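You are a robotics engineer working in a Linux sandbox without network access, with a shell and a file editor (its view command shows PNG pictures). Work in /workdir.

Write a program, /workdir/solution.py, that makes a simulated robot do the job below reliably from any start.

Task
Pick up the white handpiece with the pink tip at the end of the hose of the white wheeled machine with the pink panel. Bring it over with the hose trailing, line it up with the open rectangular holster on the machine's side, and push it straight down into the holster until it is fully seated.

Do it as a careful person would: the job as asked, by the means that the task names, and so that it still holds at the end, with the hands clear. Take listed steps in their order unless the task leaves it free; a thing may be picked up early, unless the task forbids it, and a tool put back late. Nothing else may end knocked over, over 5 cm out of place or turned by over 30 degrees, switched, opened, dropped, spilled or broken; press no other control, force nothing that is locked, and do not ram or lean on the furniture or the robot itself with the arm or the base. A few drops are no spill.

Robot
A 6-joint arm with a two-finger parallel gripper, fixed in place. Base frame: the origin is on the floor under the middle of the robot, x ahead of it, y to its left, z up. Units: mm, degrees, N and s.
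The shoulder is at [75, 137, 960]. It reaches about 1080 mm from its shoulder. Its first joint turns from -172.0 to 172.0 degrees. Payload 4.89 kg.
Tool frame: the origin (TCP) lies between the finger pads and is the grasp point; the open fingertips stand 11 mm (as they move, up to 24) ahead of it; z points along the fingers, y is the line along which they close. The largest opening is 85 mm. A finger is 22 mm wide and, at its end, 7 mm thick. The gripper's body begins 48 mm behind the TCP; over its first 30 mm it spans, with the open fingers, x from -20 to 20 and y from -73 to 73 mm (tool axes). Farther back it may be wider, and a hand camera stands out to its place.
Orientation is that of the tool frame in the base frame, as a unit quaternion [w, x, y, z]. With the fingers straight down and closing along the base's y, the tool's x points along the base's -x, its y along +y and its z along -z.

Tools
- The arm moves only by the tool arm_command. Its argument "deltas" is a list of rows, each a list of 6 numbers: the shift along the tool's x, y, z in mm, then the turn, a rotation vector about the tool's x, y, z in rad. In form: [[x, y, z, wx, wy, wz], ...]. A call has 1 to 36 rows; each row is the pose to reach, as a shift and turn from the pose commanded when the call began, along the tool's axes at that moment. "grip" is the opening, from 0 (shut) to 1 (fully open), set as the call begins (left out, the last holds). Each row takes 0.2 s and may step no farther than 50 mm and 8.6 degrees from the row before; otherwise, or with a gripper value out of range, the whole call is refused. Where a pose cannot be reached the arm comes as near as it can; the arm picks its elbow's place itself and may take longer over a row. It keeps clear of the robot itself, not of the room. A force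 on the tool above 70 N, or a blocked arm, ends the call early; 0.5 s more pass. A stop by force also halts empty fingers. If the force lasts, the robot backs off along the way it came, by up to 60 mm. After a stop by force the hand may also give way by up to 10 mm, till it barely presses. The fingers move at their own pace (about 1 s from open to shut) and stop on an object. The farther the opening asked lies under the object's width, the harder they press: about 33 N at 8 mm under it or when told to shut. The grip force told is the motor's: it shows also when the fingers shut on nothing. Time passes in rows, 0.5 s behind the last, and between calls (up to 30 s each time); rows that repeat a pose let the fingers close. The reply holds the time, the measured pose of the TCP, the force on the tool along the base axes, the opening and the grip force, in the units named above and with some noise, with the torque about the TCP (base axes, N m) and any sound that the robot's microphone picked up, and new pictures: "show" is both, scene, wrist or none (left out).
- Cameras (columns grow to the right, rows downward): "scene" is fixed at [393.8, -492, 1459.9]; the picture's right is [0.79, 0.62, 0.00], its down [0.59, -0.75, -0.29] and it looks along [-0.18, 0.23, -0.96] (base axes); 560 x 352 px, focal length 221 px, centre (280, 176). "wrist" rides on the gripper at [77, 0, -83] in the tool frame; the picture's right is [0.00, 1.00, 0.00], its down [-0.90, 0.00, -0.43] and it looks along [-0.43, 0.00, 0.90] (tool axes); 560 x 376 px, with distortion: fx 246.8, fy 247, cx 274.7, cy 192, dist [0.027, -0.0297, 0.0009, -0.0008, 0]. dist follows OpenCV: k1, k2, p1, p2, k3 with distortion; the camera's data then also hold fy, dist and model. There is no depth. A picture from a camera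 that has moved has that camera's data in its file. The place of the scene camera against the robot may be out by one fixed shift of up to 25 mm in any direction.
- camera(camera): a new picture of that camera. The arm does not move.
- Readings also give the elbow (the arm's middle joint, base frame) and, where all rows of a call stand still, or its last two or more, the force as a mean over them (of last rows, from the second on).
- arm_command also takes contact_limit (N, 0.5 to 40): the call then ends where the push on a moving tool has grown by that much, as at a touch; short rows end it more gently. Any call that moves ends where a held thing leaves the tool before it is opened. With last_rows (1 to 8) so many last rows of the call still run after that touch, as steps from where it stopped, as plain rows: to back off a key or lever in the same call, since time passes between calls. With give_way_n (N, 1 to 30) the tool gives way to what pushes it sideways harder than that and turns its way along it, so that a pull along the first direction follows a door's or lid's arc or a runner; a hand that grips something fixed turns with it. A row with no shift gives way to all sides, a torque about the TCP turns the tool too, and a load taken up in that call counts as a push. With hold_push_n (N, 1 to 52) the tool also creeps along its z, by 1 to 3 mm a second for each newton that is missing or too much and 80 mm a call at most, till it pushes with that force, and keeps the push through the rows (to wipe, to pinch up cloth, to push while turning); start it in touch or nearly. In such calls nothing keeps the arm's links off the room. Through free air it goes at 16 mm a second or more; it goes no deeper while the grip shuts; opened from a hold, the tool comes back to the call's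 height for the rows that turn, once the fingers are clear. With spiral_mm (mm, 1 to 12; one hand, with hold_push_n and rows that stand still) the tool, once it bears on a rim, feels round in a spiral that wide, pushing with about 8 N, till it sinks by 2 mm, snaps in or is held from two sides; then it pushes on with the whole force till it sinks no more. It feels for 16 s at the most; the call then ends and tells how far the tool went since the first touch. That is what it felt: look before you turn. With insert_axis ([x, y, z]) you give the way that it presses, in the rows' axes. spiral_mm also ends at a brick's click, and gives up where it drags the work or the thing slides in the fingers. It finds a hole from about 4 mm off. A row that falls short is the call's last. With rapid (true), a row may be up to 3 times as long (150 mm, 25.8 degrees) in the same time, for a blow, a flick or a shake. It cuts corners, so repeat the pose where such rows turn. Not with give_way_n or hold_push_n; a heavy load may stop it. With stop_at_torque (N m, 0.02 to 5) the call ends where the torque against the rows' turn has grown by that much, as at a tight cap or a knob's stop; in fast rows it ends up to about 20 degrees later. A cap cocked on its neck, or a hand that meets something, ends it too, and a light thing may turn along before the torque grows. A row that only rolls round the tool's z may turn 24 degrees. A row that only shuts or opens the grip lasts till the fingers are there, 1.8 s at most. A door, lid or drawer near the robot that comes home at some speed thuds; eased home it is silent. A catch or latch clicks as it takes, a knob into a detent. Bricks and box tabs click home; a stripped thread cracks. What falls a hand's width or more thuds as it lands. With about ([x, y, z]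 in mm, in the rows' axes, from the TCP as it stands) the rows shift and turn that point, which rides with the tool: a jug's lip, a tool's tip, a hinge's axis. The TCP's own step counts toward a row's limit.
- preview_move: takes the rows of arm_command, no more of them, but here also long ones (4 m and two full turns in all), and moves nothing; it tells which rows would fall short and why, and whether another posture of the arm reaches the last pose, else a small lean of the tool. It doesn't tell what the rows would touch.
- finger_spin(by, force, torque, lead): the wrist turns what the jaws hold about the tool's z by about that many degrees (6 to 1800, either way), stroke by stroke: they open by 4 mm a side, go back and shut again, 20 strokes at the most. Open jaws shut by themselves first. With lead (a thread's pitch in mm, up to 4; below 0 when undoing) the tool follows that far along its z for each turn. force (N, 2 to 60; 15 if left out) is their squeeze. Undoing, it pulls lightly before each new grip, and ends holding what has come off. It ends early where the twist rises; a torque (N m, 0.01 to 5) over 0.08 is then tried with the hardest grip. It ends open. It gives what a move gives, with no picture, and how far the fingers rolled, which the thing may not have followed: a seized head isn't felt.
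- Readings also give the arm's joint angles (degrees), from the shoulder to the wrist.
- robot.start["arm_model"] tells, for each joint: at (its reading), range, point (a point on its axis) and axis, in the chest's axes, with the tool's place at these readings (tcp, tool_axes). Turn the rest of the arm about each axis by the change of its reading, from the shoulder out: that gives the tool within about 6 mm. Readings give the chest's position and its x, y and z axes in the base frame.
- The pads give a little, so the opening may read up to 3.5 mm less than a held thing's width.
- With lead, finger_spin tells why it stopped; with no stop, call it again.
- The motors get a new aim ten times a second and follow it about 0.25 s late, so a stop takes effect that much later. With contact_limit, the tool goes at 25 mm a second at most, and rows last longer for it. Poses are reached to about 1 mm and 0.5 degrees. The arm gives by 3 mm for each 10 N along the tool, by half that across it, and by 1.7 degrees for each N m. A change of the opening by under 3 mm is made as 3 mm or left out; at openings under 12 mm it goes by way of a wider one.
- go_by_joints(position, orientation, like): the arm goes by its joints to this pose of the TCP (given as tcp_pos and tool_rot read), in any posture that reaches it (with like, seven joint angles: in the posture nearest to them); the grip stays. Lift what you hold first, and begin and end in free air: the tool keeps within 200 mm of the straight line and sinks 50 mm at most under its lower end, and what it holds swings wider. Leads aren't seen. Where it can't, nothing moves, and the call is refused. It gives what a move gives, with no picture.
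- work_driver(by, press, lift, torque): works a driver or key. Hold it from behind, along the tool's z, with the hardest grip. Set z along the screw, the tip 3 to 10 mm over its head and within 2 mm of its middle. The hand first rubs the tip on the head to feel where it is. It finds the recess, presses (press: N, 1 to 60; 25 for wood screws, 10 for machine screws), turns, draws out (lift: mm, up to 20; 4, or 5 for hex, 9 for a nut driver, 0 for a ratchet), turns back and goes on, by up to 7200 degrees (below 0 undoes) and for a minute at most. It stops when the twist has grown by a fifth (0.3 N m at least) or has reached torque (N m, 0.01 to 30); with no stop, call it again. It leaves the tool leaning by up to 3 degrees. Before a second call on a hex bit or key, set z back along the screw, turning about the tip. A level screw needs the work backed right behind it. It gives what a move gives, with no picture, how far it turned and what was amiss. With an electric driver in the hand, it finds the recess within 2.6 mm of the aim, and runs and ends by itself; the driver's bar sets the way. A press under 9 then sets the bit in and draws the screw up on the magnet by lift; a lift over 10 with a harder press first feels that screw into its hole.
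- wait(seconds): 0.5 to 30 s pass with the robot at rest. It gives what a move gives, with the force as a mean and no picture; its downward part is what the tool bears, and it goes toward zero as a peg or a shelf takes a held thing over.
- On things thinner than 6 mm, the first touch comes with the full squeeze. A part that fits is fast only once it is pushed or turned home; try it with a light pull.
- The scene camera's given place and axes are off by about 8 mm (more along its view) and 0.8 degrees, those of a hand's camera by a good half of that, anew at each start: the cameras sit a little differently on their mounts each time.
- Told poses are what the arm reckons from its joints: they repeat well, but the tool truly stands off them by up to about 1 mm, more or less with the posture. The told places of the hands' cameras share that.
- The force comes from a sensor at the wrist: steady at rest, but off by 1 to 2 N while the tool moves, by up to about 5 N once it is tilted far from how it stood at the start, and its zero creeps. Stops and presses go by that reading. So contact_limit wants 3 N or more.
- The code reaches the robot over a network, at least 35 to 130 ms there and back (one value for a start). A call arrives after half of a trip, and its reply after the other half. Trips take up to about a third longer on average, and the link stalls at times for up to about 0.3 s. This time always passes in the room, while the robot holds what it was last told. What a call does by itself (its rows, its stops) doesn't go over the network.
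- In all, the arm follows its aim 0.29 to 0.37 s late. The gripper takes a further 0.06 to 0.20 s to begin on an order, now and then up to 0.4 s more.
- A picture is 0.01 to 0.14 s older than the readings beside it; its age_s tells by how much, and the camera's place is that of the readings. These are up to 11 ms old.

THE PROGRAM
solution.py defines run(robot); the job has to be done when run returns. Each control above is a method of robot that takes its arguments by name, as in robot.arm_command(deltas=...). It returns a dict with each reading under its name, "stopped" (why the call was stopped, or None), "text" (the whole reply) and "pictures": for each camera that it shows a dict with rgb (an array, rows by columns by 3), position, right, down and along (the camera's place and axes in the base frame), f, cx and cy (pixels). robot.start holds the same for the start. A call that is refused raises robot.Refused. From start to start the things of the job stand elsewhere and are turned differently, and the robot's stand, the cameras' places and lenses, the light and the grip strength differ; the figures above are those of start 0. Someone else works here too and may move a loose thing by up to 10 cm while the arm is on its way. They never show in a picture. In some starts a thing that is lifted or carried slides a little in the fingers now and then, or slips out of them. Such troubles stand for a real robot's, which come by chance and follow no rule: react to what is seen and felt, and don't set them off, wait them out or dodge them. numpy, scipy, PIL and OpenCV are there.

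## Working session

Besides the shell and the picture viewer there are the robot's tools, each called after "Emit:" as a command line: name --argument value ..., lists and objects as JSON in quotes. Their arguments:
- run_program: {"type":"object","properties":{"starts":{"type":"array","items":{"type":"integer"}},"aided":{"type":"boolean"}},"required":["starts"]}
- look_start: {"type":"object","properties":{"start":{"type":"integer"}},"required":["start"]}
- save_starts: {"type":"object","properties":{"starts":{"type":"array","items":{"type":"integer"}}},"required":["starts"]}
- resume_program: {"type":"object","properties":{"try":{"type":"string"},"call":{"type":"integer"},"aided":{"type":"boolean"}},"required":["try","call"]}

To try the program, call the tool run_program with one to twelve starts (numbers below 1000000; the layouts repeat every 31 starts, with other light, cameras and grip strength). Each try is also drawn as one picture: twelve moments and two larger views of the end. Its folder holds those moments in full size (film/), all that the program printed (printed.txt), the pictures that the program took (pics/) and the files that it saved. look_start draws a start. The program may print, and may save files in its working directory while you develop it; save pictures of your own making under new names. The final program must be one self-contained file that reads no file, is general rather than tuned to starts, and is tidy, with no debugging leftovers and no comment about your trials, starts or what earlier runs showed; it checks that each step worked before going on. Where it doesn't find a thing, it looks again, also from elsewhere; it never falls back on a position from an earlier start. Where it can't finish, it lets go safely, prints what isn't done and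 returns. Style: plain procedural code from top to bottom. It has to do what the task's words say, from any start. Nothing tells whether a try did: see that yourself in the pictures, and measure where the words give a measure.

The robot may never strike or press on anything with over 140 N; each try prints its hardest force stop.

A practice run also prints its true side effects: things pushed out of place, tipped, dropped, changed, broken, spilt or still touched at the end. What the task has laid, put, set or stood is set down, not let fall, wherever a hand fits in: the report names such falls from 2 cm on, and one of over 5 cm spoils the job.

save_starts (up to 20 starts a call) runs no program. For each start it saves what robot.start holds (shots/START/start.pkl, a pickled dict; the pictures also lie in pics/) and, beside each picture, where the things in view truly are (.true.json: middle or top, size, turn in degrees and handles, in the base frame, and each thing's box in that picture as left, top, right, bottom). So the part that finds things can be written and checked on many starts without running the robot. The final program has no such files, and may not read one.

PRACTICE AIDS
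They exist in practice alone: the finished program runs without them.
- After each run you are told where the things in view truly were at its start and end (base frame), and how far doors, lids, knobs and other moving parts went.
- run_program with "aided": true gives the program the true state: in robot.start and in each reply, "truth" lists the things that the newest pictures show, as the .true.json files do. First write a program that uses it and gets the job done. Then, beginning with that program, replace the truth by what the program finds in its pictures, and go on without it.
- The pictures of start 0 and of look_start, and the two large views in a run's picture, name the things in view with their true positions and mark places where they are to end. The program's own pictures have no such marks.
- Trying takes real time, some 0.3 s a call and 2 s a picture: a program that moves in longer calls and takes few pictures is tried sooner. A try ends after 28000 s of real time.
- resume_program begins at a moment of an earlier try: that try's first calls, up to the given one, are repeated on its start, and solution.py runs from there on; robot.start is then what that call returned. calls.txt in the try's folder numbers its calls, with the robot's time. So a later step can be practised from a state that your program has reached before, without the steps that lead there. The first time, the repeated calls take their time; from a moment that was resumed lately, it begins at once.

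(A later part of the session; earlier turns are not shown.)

Emit:
run_program --starts '[330,331,332,333,334,335,336,337,338,339,340]'

```text
start 330: the program ran to its end; ended at 87 s after 47 calls; force stops 0; side effects: none; picture: runs/036_start330/film.png
truly, at the start (base frame, mm): light pulse handpiece middle [707.0, -429.0, 712.0], turned 90.0 degrees; handpiece holster top [719.0, -250.0, 779.0], turned -93.0 degrees; charging dock middle [-2996.0, -401.0, 894.0], turned 2.0 degrees
truly, at the end (base frame, mm): light pulse handpiece middle [721.0, -254.0, 829.0], turned -87.0 degrees; handpiece holster top [720.0, -250.0, 779.0], turned -93.0 degrees; charging dock middle [-2996.0, -401.0, 894.0], turned 2.0 degrees; handpiece trigger button middle [704.0, -255.0, 834.0], slid to -0.0 (shut 0.0, open 4.0); light pulse machine ready button middle [628.0, -96.0, 789.0], slid to -0.0 (shut 0.0, open 4.0); handpiece hose middle [606.0, -266.0, 690.0]; light pulse machine plus button middle [634.0, 14.0, 789.0], slid to -0.0 (shut 0.0, open 4.0); light pulse machine minus button middle [636.0, 54.0, 789.0], slid to -0.0 (shut 0.0, open 4.0)
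truly, parts that move: light pulse machine plus button slides from 0 (shut) to 4 (open) mm: -0 at the start, -0 to -0 on the way, -0 at the end; light pulse machine minus button slides from 0 (shut) to 4 (open) mm: -0 at the start, -0 to -0 on the way, -0 at the end; light pulse machine ready button slides from 0 (shut) to 4 (open) mm: -0 at the start, -0 to -0 on the way, -0 at the end; handpiece trigger button slides from 0 (shut) to 4 (open) mm: -0 at the start, -0 to -0 on the way, -0 at the end
The handpiece is seated in its holster.

start 331: the program ran to its end; ended at 119 s after 70 calls; force stops 0; side effects: none; picture: runs/036_start331/film.png
truly, at the start (base frame, mm): light pulse handpiece middle [755.0, -461.0, 712.0], turned 87.0 degrees; handpiece holster top [705.0, -209.0, 779.0], turned -87.0 degrees; charging dock middle [-3036.0, -816.0, 895.0], turned -88.0 degrees; light pulse machine minus button middle [588.0, 84.0, 789.0], slid to -0.0 (shut 0.0, open 4.0); light pulse machine plus button middle [590.0, 44.0, 789.0], slid to -0.0 (shut 0.0, open 4.0); light pulse machine ready button middle [596.0, -66.0, 789.0], slid to -0.0 (shut 0.0, open 4.0)
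truly, at the end (base frame, mm): light pulse handpiece middle [705.0, -209.0, 829.0], turned 96.0 degrees; handpiece holster top [705.0, -209.0, 779.0], turned -87.0 degrees; charging dock middle [-3036.0, -816.0, 895.0], turned -88.0 degrees; handpiece trigger button middle [722.0, -207.0, 834.0], slid to -0.0 (shut 0.0, open 4.0); handpiece hose middle [663.0, -287.0, 732.0]; light pulse machine ready button middle [596.0, -66.0, 789.0], slid to -0.0 (shut 0.0, open 4.0); light pulse machine plus button middle [590.0, 44.0, 789.0], slid to -0.0 (shut 0.0, open 4.0); light pulse machine minus button middle [588.0, 84.0, 789.0], slid to -0.0 (shut 0.0, open 4.0)
truly, parts that move: light pulse machine minus button slides from 0 (shut) to 4 (open) mm: -0 at the start, -0 to -0 on the way, -0 at the end; light pulse machine plus button slides from 0 (shut) to 4 (open) mm: -0 at the start, -0 to -0 on the way, -0 at the end; light pulse machine ready button slides from 0 (shut) to 4 (open) mm: -0 at the start, -0 to -0 on the way, -0 at the end; handpiece trigger button slides from 0 (shut) to 4 (open) mm: -0 at the start, -0 to -0 on the way, -0 at the end
The handpiece is seated in its holster.

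start 332: the program ran to its end; ended at 74 s after 46 calls; force stops 0; side effects: none; picture: runs/036_start332/film.png
truly, at the start (base frame, mm): light pulse handpiece middle [653.0, -501.0, 712.0], turned -65.0 degrees; handpiece holster top [678.0, -259.0, 779.0], turned -95.0 degrees; charging dock middle [-3034.0, -188.0, 894.0], turned 16.0 degrees; handpiece trigger button middle [638.0, -508.0, 717.0], slid to -0.0 (shut 0.0, open 4.0); light pulse machine plus button middle [603.0, 8.0, 789.0], slid to -0.0 (shut 0.0, open 4.0)
truly, at the end (base frame, mm): light pulse handpiece middle [679.0, -260.0, 831.0], turned -90.0 degrees; handpiece holster top [680.0, -259.0, 779.0], turned -95.0 degrees; charging dock middle [-3034.0, -188.0, 894.0], turned 16.0 degrees; handpiece trigger button middle [662.0, -259.0, 836.0], slid to -0.0 (shut 0.0, open 4.0); light pulse machine ready button middle [594.0, -101.0, 789.0], slid to -0.0 (shut 0.0, open 4.0); light pulse machine plus button middle [604.0, 8.0, 789.0], slid to -0.0 (shut 0.0, open 4.0); light pulse machine minus button middle [607.0, 48.0, 789.0], slid to -0.0 (shut 0.0, open 4.0); handpiece hose middle [507.0, -225.0, 635.0]
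truly, parts that move: handpiece trigger button slides from 0 (shut) to 4 (open) mm: -0 at the start, -0 to -0 on the way, -0 at the end; light pulse machine plus button slides from 0 (shut) to 4 (open) mm: -0 at the start, -0 to -0 on the way, -0 at the end; light pulse machine minus button slides from 0 (shut) to 4 (open) mm: -0 at the start, -0 to -0 on the way, -0 at the end; light pulse machine ready button slides from 0 (shut) to 4 (open) mm: -0 at the start, -0 to -0 on the way, -0 at the end
The handpiece is seated in its holster.

start 333: the program ran to its end; ended at 126 s after 74 calls; force stops 0; side effects: none; picture: runs/036_start333/film.png
truly, at the start (base frame, mm): light pulse handpiece middle [794.0, -434.0, 712.0], turned 32.0 degrees; handpiece holster top [663.0, -149.0, 779.0], turned -86.0 degrees
truly, at the end (base frame, mm): light pulse handpiece middle [669.0, -151.0, 829.0], turned 96.0 degrees; handpiece holster top [663.0, -149.0, 779.0], turned -86.0 degrees; handpiece trigger button middle [686.0, -149.0, 834.0], slid to -0.0 (shut 0.0, open 4.0); handpiece hose middle [626.0, -228.0, 729.0]; light pulse machine ready button middle [552.0, -8.0, 789.0], slid to -0.0 (shut 0.0, open 4.0); light pulse machine plus button middle [543.0, 102.0, 789.0], slid to -0.0 (shut 0.0, open 4.0); light pulse machine minus button middle [540.0, 142.0, 789.0], slid to -0.0 (shut 0.0, open 4.0)
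truly, parts that move: light pulse machine ready button slides from 0 (shut) to 4 (open) mm: -0 at the start, -0 to -0 on the way, -0 at the end; light pulse machine plus button slides from 0 (shut) to 4 (open) mm: -0 at the start, -0 to -0 on the way, -0 at the end; light pulse machine minus button slides from 0 (shut) to 4 (open) mm: -0 at the start, -0 to -0 on the way, -0 at the end; handpiece trigger button slides from 0 (shut) to 4 (open) mm: -0 at the start, -0 to -0 on the way, -0 at the end
The handpiece is seated in its holster.

start 334: the program ran to its end; ended at 70 s after 42 calls; force stops 0; side effects: none; picture: runs/036_start334/film.png
truly, at the start (base frame, mm): light pulse handpiece middle [660.0, -456.0, 712.0], turned -91.0 degrees; handpiece holster top [678.0, -179.0, 779.0], turned -85.0 degrees; charging dock middle [-3011.0, -802.0, 894.0], turned 76.0 degrees; light pulse machine minus button middle [550.0, 109.0, 789.0], slid to -0.0 (shut 0.0, open 4.0); light pulse machine plus button middle [554.0, 69.0, 789.0], slid to -0.0 (shut 0.0, open 4.0); light pulse machine ready button middle [564.0, -40.0, 789.0], slid to -0.0 (shut 0.0, open 4.0)
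truly, at the end (base frame, mm): light pulse handpiece middle [680.0, -179.0, 831.0], turned -79.0 degrees; handpiece holster top [679.0, -179.0, 779.0], turned -84.0 degrees; charging dock middle [-3011.0, -802.0, 894.0], turned 76.0 degrees; handpiece trigger button middle [663.0, -182.0, 836.0], slid to -0.0 (shut 0.0, open 4.0); light pulse machine ready button middle [565.0, -40.0, 789.0], slid to -0.0 (shut 0.0, open 4.0); light pulse machine plus button middle [554.0, 69.0, 789.0], slid to -0.0 (shut 0.0, open 4.0); light pulse machine minus button middle [550.0, 109.0, 789.0], slid to -0.0 (shut 0.0, open 4.0); handpiece hose middle [487.0, -177.0, 636.0]
truly, parts that move: light pulse machine minus button slides from 0 (shut) to 4 (open) mm: -0 at the start, -0 to -0 on the way, -0 at the end; light pulse machine plus button slides from 0 (shut) to 4 (open) mm: -0 at the start, -0 to -0 on the way, -0 at the end; light pulse machine ready button slides from 0 (shut) to 4 (open) mm: -0 at the start, -0 to -0 on the way, -0 at the end; handpiece trigger button slides from 0 (shut) to 4 (open) mm: -0 at the start, -0 to -0 on the way, -0 at the end
The handpiece is seated in its holster.

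start 335: the program ran to its end; ended at 74 s after 45 calls; force stops 0; side effects: none; picture: runs/036_start335/film.png
truly, at the start (base frame, mm): light pulse handpiece middle [754.0, -337.0, 712.0], turned -128.0 degrees; handpiece holster top [703.0, -115.0, 779.0], turned -84.0 degrees; light pulse machine plus button middle [576.0, 132.0, 789.0], slid to -0.0 (shut 0.0, open 4.0); handpiece trigger button middle [740.0, -327.0, 717.0], slid to -0.0 (shut 0.0, open 4.0); light pulse machine minus button middle [572.0, 172.0, 789.0], slid to -0.0 (shut 0.0, open 4.0); handpiece hose middle [527.0, -117.0, 593.0]
truly, at the end (base frame, mm): light pulse handpiece middle [705.0, -115.0, 829.0], turned -84.0 degrees; handpiece holster top [703.0, -116.0, 779.0], turned -84.0 degrees; handpiece trigger button middle [688.0, -116.0, 834.0], slid to -0.0 (shut 0.0, open 4.0); light pulse machine ready button middle [588.0, 22.0, 789.0], slid to -0.0 (shut 0.0, open 4.0); light pulse machine plus button middle [576.0, 131.0, 789.0], slid to -0.0 (shut 0.0, open 4.0); light pulse machine minus button middle [572.0, 171.0, 789.0], slid to -0.0 (shut 0.0, open 4.0)
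truly, parts that move: light pulse machine plus button slides from 0 (shut) to 4 (open) mm: -0 at the start, -0 to -0 on the way, -0 at the end; handpiece trigger button slides from 0 (shut) to 4 (open) mm: -0 at the start, -0 to -0 on the way, -0 at the end; light pulse machine minus button slides from 0 (shut) to 4 (open) mm: -0 at the start, -0 to -0 on the way, -0 at the end; light pulse machine ready button slides from 0 (shut) to 4 (open) mm: -0 at the start, -0 to -0 on the way, -0 at the end
The handpiece is seated in its holster.

start 336: the program ran to its end; ended at 76 s after 44 calls; force stops 0; side effects: none; picture: runs/036_start336/film.png
truly, at the start (base frame, mm): light pulse handpiece middle [808.0, -432.0, 712.0], turned -79.0 degrees; handpiece holster top [715.0, -213.0, 779.0], turned -92.0 degrees; charging dock middle [-2889.0, -432.0, 894.0], turned 141.0 degrees; light pulse machine ready button middle [620.0, -61.0, 789.0], slid to -0.0 (shut 0.0, open 4.0); light pulse machine plus button middle [623.0, 49.0, 789.0], slid to -0.0 (shut 0.0, open 4.0); light pulse machine minus button middle [624.0, 89.0, 789.0], slid to -0.0 (shut 0.0, open 4.0)
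truly, at the end (base frame, mm): light pulse handpiece middle [716.0, -214.0, 829.0], turned -87.0 degrees; handpiece holster top [713.0, -210.0, 779.0], turned -93.0 degrees; charging dock middle [-2889.0, -432.0, 894.0], turned 141.0 degrees; handpiece trigger button middle [699.0, -215.0, 834.0], slid to -0.0 (shut 0.0, open 4.0); light pulse machine ready button middle [620.0, -56.0, 789.0], slid to -0.0 (shut 0.0, open 4.0); light pulse machine plus button middle [626.0, 53.0, 789.0], slid to -0.0 (shut 0.0, open 4.0); light pulse machine minus button middle [628.0, 93.0, 789.0], slid to -0.0 (shut 0.0, open 4.0)
truly, parts that move: light pulse machine ready button slides from 0 (shut) to 4 (open) mm: -0 at the start, -0 to -0 on the way, -0 at the end; light pulse machine plus button slides from 0 (shut) to 4 (open) mm: -0 at the start, -0 to -0 on the way, -0 at the end; light pulse machine minus button slides from 0 (shut) to 4 (open) mm: -0 at the start, -0 to -0 on the way, -0 at the end; handpiece trigger button slides from 0 (shut) to 4 (open) mm: -0 at the start, -0 to -0 on the way, -0 at the end
The handpiece is seated in its holster.

start 337: the program ran to its end; ended at 76 s after 43 calls; force stops 0; side effects: none; picture: runs/036_start337/film.png
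truly, at the start (base frame, mm): light pulse handpiece middle [751.0, -515.0, 712.0], turned -144.0 degrees; handpiece holster top [723.0, -254.0, 779.0], turned -92.0 degrees; charging dock middle [-3008.0, -441.0, 894.0], turned -84.0 degrees; light pulse machine ready button middle [629.0, -101.0, 789.0], slid to -0.0 (shut 0.0, open 4.0); light pulse machine plus button middle [634.0, 9.0, 789.0], slid to -0.0 (shut 0.0, open 4.0); light pulse machine minus button middle [635.0, 49.0, 789.0], slid to -0.0 (shut 0.0, open 4.0)
truly, at the end (base frame, mm): light pulse handpiece middle [724.0, -253.0, 829.0], turned -93.0 degrees; handpiece holster top [723.0, -254.0, 779.0], turned -92.0 degrees; charging dock middle [-3008.0, -441.0, 894.0], turned -84.0 degrees; handpiece trigger button middle [707.0, -253.0, 834.0], slid to -0.0 (shut 0.0, open 4.0); light pulse machine ready button middle [629.0, -101.0, 789.0], slid to -0.0 (shut 0.0, open 4.0); light pulse machine plus button middle [634.0, 9.0, 789.0], slid to -0.0 (shut 0.0, open 4.0); light pulse machine minus button middle [635.0, 49.0, 789.0], slid to -0.0 (shut 0.0, open 4.0); handpiece hose middle [516.0, -229.0, 645.0]
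truly, parts that move: light pulse machine ready button slides from 0 (shut) to 4 (open) mm: -0 at the start, -0 to -0 on the way, -0 at the end; light pulse machine plus button slides from 0 (shut) to 4 (open) mm: -0 at the start, -0 to -0 on the way, -0 at the end; light pulse machine minus button slides from 0 (shut) to 4 (open) mm: -0 at the start, -0 to -0 on the way, -0 at the end; handpiece trigger button slides from 0 (shut) to 4 (open) mm: -0 at the start, -0 to -0 on the way, -0 at the end
The handpiece is seated in its holster.

start 338: the program ran to its end; ended at 123 s after 72 calls; force stops 0; side effects: none; picture: runs/036_start338/film.png
truly, at the start (base frame, mm): light pulse handpiece middle [813.0, -339.0, 712.0], turned 55.0 degrees; handpiece holster top [720.0, -184.0, 779.0], turned -89.0 degrees; charging dock middle [-2993.0, -600.0, 894.0], turned 59.0 degrees
truly, at the end (base frame, mm): light pulse handpiece middle [725.0, -188.0, 829.0], turned 87.0 degrees; handpiece holster top [720.0, -183.0, 779.0], turned -89.0 degrees; charging dock middle [-2993.0, -600.0, 894.0], turned 59.0 degrees; handpiece trigger button middle [742.0, -189.0, 834.0], slid to -0.0 (shut 0.0, open 4.0); light pulse machine ready button middle [617.0, -36.0, 789.0], slid to -0.0 (shut 0.0, open 4.0); handpiece hose middle [672.0, -185.0, 685.0]; light pulse machine plus button middle [615.0, 74.0, 789.0], slid to -0.0 (shut 0.0, open 4.0); light pulse machine minus button middle [614.0, 114.0, 789.0], slid to -0.0 (shut 0.0, open 4.0)
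truly, parts that move: light pulse machine plus button slides from 0 (shut) to 4 (open) mm: -0 at the start, -0 to -0 on the way, -0 at the end; light pulse machine minus button slides from 0 (shut) to 4 (open) mm: -0 at the start, -0 to -0 on the way, -0 at the end; light pulse machine ready button slides from 0 (shut) to 4 (open) mm: -0 at the start, -0 to -0 on the way, -0 at the end; handpiece trigger button slides from 0 (shut) to 4 (open) mm: -0 at the start, -0 to -0 on the way, -0 at the end
The handpiece is seated in its holster.

start 339: the program ran to its end; ended at 129 s after 66 calls; force stops 0; side effects: none; picture: runs/036_start339/film.png
truly, at the start (base frame, mm): light pulse handpiece middle [733.0, -353.0, 712.0], turned 135.0 degrees; handpiece holster top [655.0, -171.0, 779.0], turned -89.0 degrees; charging dock middle [-2960.0, -565.0, 894.0], turned -42.0 degrees
truly, at the end (base frame, mm): light pulse handpiece middle [657.0, -176.0, 829.0], turned -83.0 degrees; handpiece holster top [659.0, -172.0, 779.0], turned -88.0 degrees; charging dock middle [-2960.0, -565.0, 894.0], turned -42.0 degrees; handpiece trigger button middle [640.0, -178.0, 834.0], slid to -0.0 (shut 0.0, open 4.0); light pulse machine ready button middle [555.0, -26.0, 789.0], slid to -0.0 (shut 0.0, open 4.0); light pulse machine plus button middle [552.0, 84.0, 789.0], slid to -0.0 (shut 0.0, open 4.0); handpiece hose middle [514.0, -169.0, 653.0]; light pulse machine minus button middle [551.0, 124.0, 789.0], slid to -0.0 (shut 0.0, open 4.0)
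truly, parts that move: light pulse machine ready button slides from 0 (shut) to 4 (open) mm: -0 at the start, -0 to -0 on the way, -0 at the end; light pulse machine plus button slides from 0 (shut) to 4 (open) mm: -0 at the start, -0 to -0 on the way, -0 at the end; light pulse machine minus button slides from 0 (shut) to 4 (open) mm: -0 at the start, -0 to -0 on the way, -0 at the end; handpiece trigger button slides from 0 (shut) to 4 (open) mm: -0 at the start, -0 to -0 on the way, -0 at the end
The handpiece is seated in its holster.

start 340: the program ran to its end; ended at 75 s after 46 calls; force stops 0; side effects: none; picture: runs/036_start340/film.png
truly, at the start (base frame, mm): light pulse handpiece middle [708.0, -379.0, 712.0], turned -133.0 degrees; handpiece holster top [669.0, -226.0, 779.0], turned -88.0 degrees; light pulse machine plus button middle [559.0, 29.0, 789.0], slid to -0.0 (shut 0.0, open 4.0)
truly, at the end (base frame, mm): light pulse handpiece middle [669.0, -228.0, 829.0], turned -90.0 degrees; handpiece holster top [669.0, -227.0, 779.0], turned -88.0 degrees; handpiece trigger button middle [652.0, -228.0, 834.0], slid to -0.0 (shut 0.0, open 4.0); light pulse machine ready button middle [563.0, -82.0, 789.0], slid to -0.0 (shut 0.0, open 4.0); light pulse machine plus button middle [559.0, 28.0, 789.0], slid to -0.0 (shut 0.0, open 4.0); light pulse machine minus button middle [558.0, 68.0, 789.0], slid to -0.0 (shut 0.0, open 4.0)
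truly, parts that move: light pulse machine plus button slides from 0 (shut) to 4 (open) mm: -0 at the start, -0 to -0 on the way, -0 at the end; light pulse machine minus button slides from 0 (shut) to 4 (open) mm: -0 at the start, -0 to -0 on the way, -0 at the end; light pulse machine ready button slides from 0 (shut) to 4 (open) mm: -0 at the start, -0 to -0 on the way, -0 at the end; handpiece trigger button slides from 0 (shut) to 4 (open) mm: -0 at the start, -0 to -0 on the way, -0 at the end
The handpiece is seated in its holster.
```

Emit:
run_program --starts '[310,311,312,313,314,315,316,317,318,319]'

```text
start 310: the program ran to its end; ended at 76 s after 44 calls; force stops 0; side effects: none; picture: runs/037_start310/film.png
truly, at the start (base frame, mm): light pulse handpiece middle [666.0, -407.0, 712.0], turned 67.0 degrees; handpiece holster top [674.0, -191.0, 779.0], turned -90.0 degrees; light pulse machine plus button middle [575.0, 69.0, 789.0], slid to -0.0 (shut 0.0, open 4.0); light pulse machine minus button middle [575.0, 109.0, 789.0], slid to -0.0 (shut 0.0, open 4.0); light pulse machine ready button middle [575.0, -41.0, 789.0], slid to -0.0 (shut 0.0, open 4.0)
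truly, at the end (base frame, mm): light pulse handpiece middle [676.0, -195.0, 829.0], turned -84.0 degrees; handpiece holster top [674.0, -191.0, 779.0], turned -90.0 degrees; handpiece trigger button middle [659.0, -197.0, 834.0], slid to -0.0 (shut 0.0, open 4.0); light pulse machine ready button middle [575.0, -41.0, 789.0], slid to -0.0 (shut 0.0, open 4.0); handpiece hose middle [584.0, -237.0, 723.0]; light pulse machine plus button middle [575.0, 69.0, 789.0], slid to -0.0 (shut 0.0, open 4.0); light pulse machine minus button middle [575.0, 109.0, 789.0], slid to -0.0 (shut 0.0, open 4.0)
truly, parts that move: light pulse machine plus button slides from 0 (shut) to 4 (open) mm: -0 at the start, -0 to -0 on the way, -0 at the end; light pulse machine minus button slides from 0 (shut) to 4 (open) mm: -0 at the start, -0 to -0 on the way, -0 at the end; light pulse machine ready button slides from 0 (shut) to 4 (open) mm: -0 at the start, -0 to -0 on the way, -0 at the end; handpiece trigger button slides from 0 (shut) to 4 (open) mm: -0 at the start, -0 to -0 on the way, -0 at the end; stool seat turns from 0 (shut) to 360 (open) degrees: -0 at the start, -0 to -0 on the way, -0 at the end
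The handpiece is seated in its holster.

start 311: the program ran to its end; ended at 126 s after 64 calls; force stops 0; side effects: none; picture: runs/037_start311/film.png
truly, at the start (base frame, mm): light pulse handpiece middle [665.0, -556.0, 712.0], turned 122.0 degrees; handpiece holster top [642.0, -258.0, 779.0], turned -96.0 degrees; light pulse machine ready button middle [557.0, -100.0, 789.0], slid to -0.0 (shut 0.0, open 4.0); handpiece trigger button middle [680.0, -547.0, 717.0], slid to -0.0 (shut 0.0, open 4.0); handpiece hose middle [600.0, -297.0, 639.0]
truly, at the end (base frame, mm): light pulse handpiece middle [640.0, -264.0, 829.0], turned -90.0 degrees; handpiece holster top [645.0, -260.0, 779.0], turned -95.0 degrees; handpiece trigger button middle [623.0, -264.0, 834.0], slid to -0.0 (shut 0.0, open 4.0); light pulse machine ready button middle [559.0, -102.0, 789.0], slid to -0.0 (shut 0.0, open 4.0); handpiece hose middle [505.0, -263.0, 673.0]; light pulse machine plus button middle [570.0, 7.0, 789.0], slid to -0.0 (shut 0.0, open 4.0); light pulse machine minus button middle [573.0, 47.0, 789.0], slid to -0.0 (shut 0.0, open 4.0)
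truly, parts that move: light pulse machine ready button slides from 0 (shut) to 4 (open) mm: -0 at the start, -0 to -0 on the way, -0 at the end; handpiece trigger button slides from 0 (shut) to 4 (open) mm: -0 at the start, -0 to -0 on the way, -0 at the end; light pulse machine plus button slides from 0 (shut) to 4 (open) mm: -0 at the start, -0 to -0 on the way, -0 at the end; light pulse machine minus button slides from 0 (shut) to 4 (open) mm: -0 at the start, -0 to -0 on the way, -0 at the end
The handpiece is seated in its holster.

start 312: the program ran to its end; ended at 78 s after 44 calls; force stops 0; side effects: none; picture: runs/037_start312/film.png
truly, at the start (base frame, mm): light pulse handpiece middle [767.0, -410.0, 712.0], turned 2.0 degrees; handpiece holster top [673.0, -157.0, 779.0], turned -86.0 degrees; charging dock middle [-2984.0, -711.0, 894.0], turned 113.0 degrees; light pulse machine plus button middle [555.0, 94.0, 789.0], slid to -0.0 (shut 0.0, open 4.0); light pulse machine minus button middle [552.0, 134.0, 789.0], slid to -0.0 (shut 0.0, open 4.0); light pulse machine ready button middle [562.0, -16.0, 789.0], slid to -0.0 (shut 0.0, open 4.0)
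truly, at the end (base frame, mm): light pulse handpiece middle [670.0, -162.0, 829.0], turned 89.0 degrees; handpiece holster top [674.0, -158.0, 779.0], turned -86.0 degrees; charging dock middle [-2984.0, -711.0, 894.0], turned 113.0 degrees; handpiece trigger button middle [687.0, -163.0, 834.0], slid to -0.0 (shut 0.0, open 4.0); light pulse machine ready button middle [563.0, -17.0, 789.0], slid to -0.0 (shut 0.0, open 4.0); handpiece hose middle [622.0, -241.0, 729.0]; light pulse machine plus button middle [555.0, 93.0, 789.0], slid to -0.0 (shut 0.0, open 4.0); light pulse machine minus button middle [552.0, 133.0, 789.0], slid to -0.0 (shut 0.0, open 4.0)
truly, parts that move: light pulse machine plus button slides from 0 (shut) to 4 (open) mm: -0 at the start, -0 to -0 on the way, -0 at the end; light pulse machine minus button slides from 0 (shut) to 4 (open) mm: -0 at the start, -0 to -0 on the way, -0 at the end; light pulse machine ready button slides from 0 (shut) to 4 (open) mm: -0 at the start, -0 to -0 on the way, -0 at the end; handpiece trigger button slides from 0 (shut) to 4 (open) mm: -0 at the start, -0 to -0 on the way, -0 at the end
The handpiece is seated in its holster.

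start 313: the program ran to its end; ended at 84 s after 46 calls; force stops 0; side effects: none; picture: runs/037_start313/film.png
truly, at the start (base frame, mm): light pulse handpiece middle [801.0, -388.0, 712.0], turned -11.0 degrees; handpiece holster top [664.0, -148.0, 779.0], turned -84.0 degrees
truly, at the end (base frame, mm): light pulse handpiece middle [670.0, -151.0, 829.0], turned 91.0 degrees; handpiece holster top [665.0, -148.0, 779.0], turned -84.0 degrees; handpiece trigger button middle [687.0, -151.0, 834.0], slid to -0.0 (shut 0.0, open 4.0); handpiece hose middle [692.0, -197.0, 725.0]; light pulse machine ready button middle [549.0, -11.0, 789.0], slid to -0.0 (shut 0.0, open 4.0); light pulse machine plus button middle [537.0, 99.0, 789.0], slid to -0.0 (shut 0.0, open 4.0); light pulse machine minus button middle [533.0, 139.0, 789.0], slid to -0.0 (shut 0.0, open 4.0)
truly, parts that move: light pulse machine minus button slides from 0 (shut) to 4 (open) mm: -0 at the start, -0 to -0 on the way, -0 at the end; light pulse machine ready button slides from 0 (shut) to 4 (open) mm: -0 at the start, -0 to -0 on the way, -0 at the end; light pulse machine plus button slides from 0 (shut) to 4 (open) mm: -0 at the start, -0 to -0 on the way, -0 at the end; handpiece trigger button slides from 0 (shut) to 4 (open) mm: -0 at the start, -0 to -0 on the way, -0 at the end
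The handpiece is seated in its holster.

start 314: the program ran to its end; ended at 130 s after 72 calls; force stops 0; side effects: none; picture: runs/037_start314/film.png
truly, at the start (base frame, mm): light pulse handpiece middle [694.0, -458.0, 712.0], turned -11.0 degrees; handpiece holster top [693.0, -192.0, 779.0], turned -84.0 degrees; charging dock middle [-2913.0, -828.0, 894.0], turned -104.0 degrees; light pulse machine plus button middle [568.0, 56.0, 789.0], slid to -0.0 (shut 0.0, open 4.0); light pulse machine ready button middle [579.0, -53.0, 789.0], slid to -0.0 (shut 0.0, open 4.0); light pulse machine minus button middle [564.0, 96.0, 789.0], slid to -0.0 (shut 0.0, open 4.0)
truly, at the end (base frame, mm): light pulse handpiece middle [688.0, -197.0, 829.0], turned 90.0 degrees; handpiece holster top [694.0, -192.0, 779.0], turned -84.0 degrees; charging dock middle [-2913.0, -828.0, 894.0], turned -104.0 degrees; handpiece trigger button middle [705.0, -197.0, 834.0], slid to -0.0 (shut 0.0, open 4.0); light pulse machine ready button middle [580.0, -54.0, 789.0], slid to -0.0 (shut 0.0, open 4.0); handpiece hose middle [638.0, -275.0, 721.0]; light pulse machine plus button middle [569.0, 55.0, 789.0], slid to -0.0 (shut 0.0, open 4.0); light pulse machine minus button middle [565.0, 95.0, 789.0], slid to -0.0 (shut 0.0, open 4.0)
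truly, parts that move: light pulse machine plus button slides from 0 (shut) to 4 (open) mm: -0 at the start, -0 to -0 on the way, -0 at the end; light pulse machine ready button slides from 0 (shut) to 4 (open) mm: -0 at the start, -0 to -0 on the way, -0 at the end; light pulse machine minus button slides from 0 (shut) to 4 (open) mm: -0 at the start, -0 to -0 on the way, -0 at the end; handpiece trigger button slides from 0 (shut) to 4 (open) mm: -0 at the start, -0 to -0 on the way, -0 at the end
The handpiece is seated in its holster.

start 315: the program ran to its end; ended at 72 s after 41 calls; force stops 0; side effects: none; picture: runs/037_start315/film.png
truly, at the start (base frame, mm): light pulse handpiece middle [678.0, -337.0, 712.0], turned -99.0 degrees; handpiece holster top [672.0, -201.0, 779.0], turned -93.0 degrees; light pulse machine ready button middle [579.0, -48.0, 789.0], slid to -0.0 (shut 0.0, open 4.0); light pulse machine plus button middle [584.0, 62.0, 789.0], slid to -0.0 (shut 0.0, open 4.0); light pulse machine minus button middle [586.0, 102.0, 789.0], slid to -0.0 (shut 0.0, open 4.0)
truly, at the end (base frame, mm): light pulse handpiece middle [674.0, -200.0, 829.0], turned -90.0 degrees; handpiece holster top [673.0, -202.0, 779.0], turned -93.0 degrees; handpiece trigger button middle [657.0, -200.0, 834.0], slid to -0.0 (shut 0.0, open 4.0); light pulse machine ready button middle [580.0, -49.0, 789.0], slid to -0.0 (shut 0.0, open 4.0); light pulse machine plus button middle [585.0, 61.0, 789.0], slid to -0.0 (shut 0.0, open 4.0); light pulse machine minus button middle [587.0, 101.0, 789.0], slid to -0.0 (shut 0.0, open 4.0); handpiece hose middle [486.0, -161.0, 635.0]
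truly, parts that move: light pulse machine ready button slides from 0 (shut) to 4 (open) mm: -0 at the start, -0 to -0 on the way, -0 at the end; light pulse machine plus button slides from 0 (shut) to 4 (open) mm: -0 at the start, -0 to -0 on the way, -0 at the end; light pulse machine minus button slides from 0 (shut) to 4 (open) mm: -0 at the start, -0 to -0 on the way, -0 at the end; handpiece trigger button slides from 0 (shut) to 4 (open) mm: -0 at the start, -0 to -0 on the way, -0 at the end
The handpiece is seated in its holster.

start 316: the program ran to its end; ended at 118 s after 73 calls; force stops 0; side effects: none; picture: runs/037_start316/film.png
truly, at the start (base frame, mm): light pulse handpiece middle [735.0, -294.0, 712.0], turned 57.0 degrees; handpiece holster top [736.0, -140.0, 779.0], turned -88.0 degrees; charging dock middle [-2986.0, -586.0, 894.0], turned 9.0 degrees; light pulse machine ready button middle [630.0, 5.0, 789.0], slid to -0.0 (shut 0.0, open 4.0); light pulse machine plus button middle [626.0, 115.0, 789.0], slid to -0.0 (shut 0.0, open 4.0); light pulse machine minus button middle [625.0, 155.0, 789.0], slid to -0.0 (shut 0.0, open 4.0); handpiece trigger button middle [749.0, -303.0, 717.0], slid to -0.0 (shut 0.0, open 4.0); handpiece hose middle [637.0, -287.0, 666.0]
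truly, at the end (base frame, mm): light pulse handpiece middle [731.0, -145.0, 829.0], turned 87.0 degrees; handpiece holster top [737.0, -141.0, 779.0], turned -88.0 degrees; charging dock middle [-2986.0, -586.0, 894.0], turned 9.0 degrees; handpiece trigger button middle [748.0, -146.0, 834.0], slid to -0.0 (shut 0.0, open 4.0); light pulse machine ready button middle [631.0, 4.0, 789.0], slid to -0.0 (shut 0.0, open 4.0); handpiece hose middle [681.0, -216.0, 724.0]; light pulse machine plus button middle [627.0, 114.0, 789.0], slid to -0.0 (shut 0.0, open 4.0); light pulse machine minus button middle [625.0, 154.0, 789.0], slid to -0.0 (shut 0.0, open 4.0)
truly, parts that move: light pulse machine ready button slides from 0 (shut) to 4 (open) mm: -0 at the start, -0 to -0 on the way, -0 at the end; light pulse machine plus button slides from 0 (shut) to 4 (open) mm: -0 at the start, -0 to -0 on the way, -0 at the end; light pulse machine minus button slides from 0 (shut) to 4 (open) mm: -0 at the start, -0 to -0 on the way, -0 at the end; handpiece trigger button slides from 0 (shut) to 4 (open) mm: -0 at the start, -0 to -0 on the way, -0 at the end
The handpiece is seated in its holster.

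start 317: the program ran to its end; ended at 79 s after 44 calls; force stops 0; side effects: none; picture: runs/037_start317/film.png
truly, at the start (base frame, mm): light pulse handpiece middle [784.0, -361.0, 712.0], turned -18.0 degrees; handpiece holster top [739.0, -99.0, 779.0], turned -85.0 degrees; light pulse machine plus button middle [618.0, 151.0, 789.0], slid to -0.0 (shut 0.0, open 4.0); light pulse machine minus button middle [614.0, 191.0, 789.0], slid to -0.0 (shut 0.0, open 4.0); light pulse machine ready button middle [627.0, 41.0, 789.0], slid to -0.0 (shut 0.0, open 4.0)
truly, at the end (base frame, mm): light pulse handpiece middle [734.0, -104.0, 829.0], turned 89.0 degrees; handpiece holster top [740.0, -99.0, 779.0], turned -85.0 degrees; handpiece trigger button middle [751.0, -104.0, 834.0], slid to -0.0 (shut 0.0, open 4.0); light pulse machine ready button middle [627.0, 41.0, 789.0], slid to -0.0 (shut 0.0, open 4.0); handpiece hose middle [685.0, -182.0, 726.0]; light pulse machine plus button middle [618.0, 150.0, 789.0], slid to -0.0 (shut 0.0, open 4.0); light pulse machine minus button middle [614.0, 190.0, 789.0], slid to -0.0 (shut 0.0, open 4.0)
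truly, parts that move: light pulse machine plus button slides from 0 (shut) to 4 (open) mm: -0 at the start, -0 to -0 on the way, -0 at the end; light pulse machine minus button slides from 0 (shut) to 4 (open) mm: -0 at the start, -0 to -0 on the way, -0 at the end; light pulse machine ready button slides from 0 (shut) to 4 (open) mm: -0 at the start, -0 to -0 on the way, -0 at the end; handpiece trigger button slides from 0 (shut) to 4 (open) mm: -0 at the start, -0 to -0 on the way, -0 at the end
The handpiece is seated in its holster.

start 318: the program ran to its end; ended at 73 s after 44 calls; force stops 0; side effects: none; picture: runs/037_start318/film.png
truly, at the start (base frame, mm): light pulse handpiece middle [739.0, -356.0, 712.0], turned -80.0 degrees; handpiece holster top [680.0, -191.0, 779.0], turned -87.0 degrees; charging dock middle [-2939.0, -662.0, 894.0], turned 40.0 degrees; light pulse machine ready button middle [573.0, -46.0, 789.0], slid to -0.0 (shut 0.0, open 4.0); light pulse machine plus button middle [568.0, 63.0, 789.0], slid to -0.0 (shut 0.0, open 4.0); light pulse machine minus button middle [567.0, 103.0, 789.0], slid to -0.0 (shut 0.0, open 4.0)
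truly, at the end (base frame, mm): light pulse handpiece middle [683.0, -192.0, 831.0], turned -82.0 degrees; handpiece holster top [681.0, -191.0, 779.0], turned -87.0 degrees; charging dock middle [-2939.0, -662.0, 894.0], turned 40.0 degrees; handpiece trigger button middle [666.0, -193.0, 836.0], slid to -0.0 (shut 0.0, open 4.0); light pulse machine ready button middle [574.0, -47.0, 789.0], slid to -0.0 (shut 0.0, open 4.0); light pulse machine plus button middle [569.0, 63.0, 789.0], slid to -0.0 (shut 0.0, open 4.0); light pulse machine minus button middle [567.0, 103.0, 789.0], slid to -0.0 (shut 0.0, open 4.0); handpiece hose middle [492.0, -178.0, 636.0]
truly, parts that move: light pulse machine ready button slides from 0 (shut) to 4 (open) mm: -0 at the start, -0 to -0 on the way, -0 at the end; light pulse machine plus button slides from 0 (shut) to 4 (open) mm: -0 at the start, -0 to -0 on the way, -0 at the end; light pulse machine minus button slides from 0 (shut) to 4 (open) mm: -0 at the start, -0 to -0 on the way, -0 at the end; handpiece trigger button slides from 0 (shut) to 4 (open) mm: -0 at the start, -0 to -0 on the way, -0 at the end
The handpiece is seated in its holster.

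start 319: the program ran to its end; ended at 121 s after 60 calls; force stops 0; side effects: none; picture: runs/037_start319/film.png
truly, at the start (base frame, mm): light pulse handpiece middle [762.0, -381.0, 712.0], turned 126.0 degrees; handpiece holster top [640.0, -158.0, 779.0], turned -90.0 degrees; charging dock middle [-3148.0, -525.0, 894.0], turned -89.0 degrees; light pulse machine minus button middle [540.0, 141.0, 789.0], slid to -0.0 (shut 0.0, open 4.0); light pulse machine plus button middle [540.0, 101.0, 789.0], slid to -0.0 (shut 0.0, open 4.0); light pulse machine ready button middle [540.0, -9.0, 789.0], slid to -0.0 (shut 0.0, open 4.0)
truly, at the end (base frame, mm): light pulse handpiece middle [636.0, -157.0, 831.0], turned -85.0 degrees; handpiece holster top [641.0, -156.0, 779.0], turned -90.0 degrees; charging dock middle [-3148.0, -525.0, 894.0], turned -89.0 degrees; handpiece trigger button middle [619.0, -158.0, 836.0], slid to -0.0 (shut 0.0, open 4.0); light pulse machine ready button middle [541.0, -7.0, 789.0], slid to -0.0 (shut 0.0, open 4.0); handpiece hose middle [548.0, -185.0, 708.0]; light pulse machine plus button middle [541.0, 103.0, 789.0], slid to -0.0 (shut 0.0, open 4.0); light pulse machine minus button middle [541.0, 143.0, 789.0], slid to -0.0 (shut 0.0, open 4.0)
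truly, parts that move: light pulse machine minus button slides from 0 (shut) to 4 (open) mm: -0 at the start, -0 to -0 on the way, -0 at the end; light pulse machine plus button slides from 0 (shut) to 4 (open) mm: -0 at the start, -0 to -0 on the way, -0 at the end; light pulse machine ready button slides from 0 (shut) to 4 (open) mm: -0 at the start, -0 to -0 on the way, -0 at the end; handpiece trigger button slides from 0 (shut) to 4 (open) mm: -0 at the start, -0 to -0 on the way, -0 at the end
The handpiece is seated in its holster.
```

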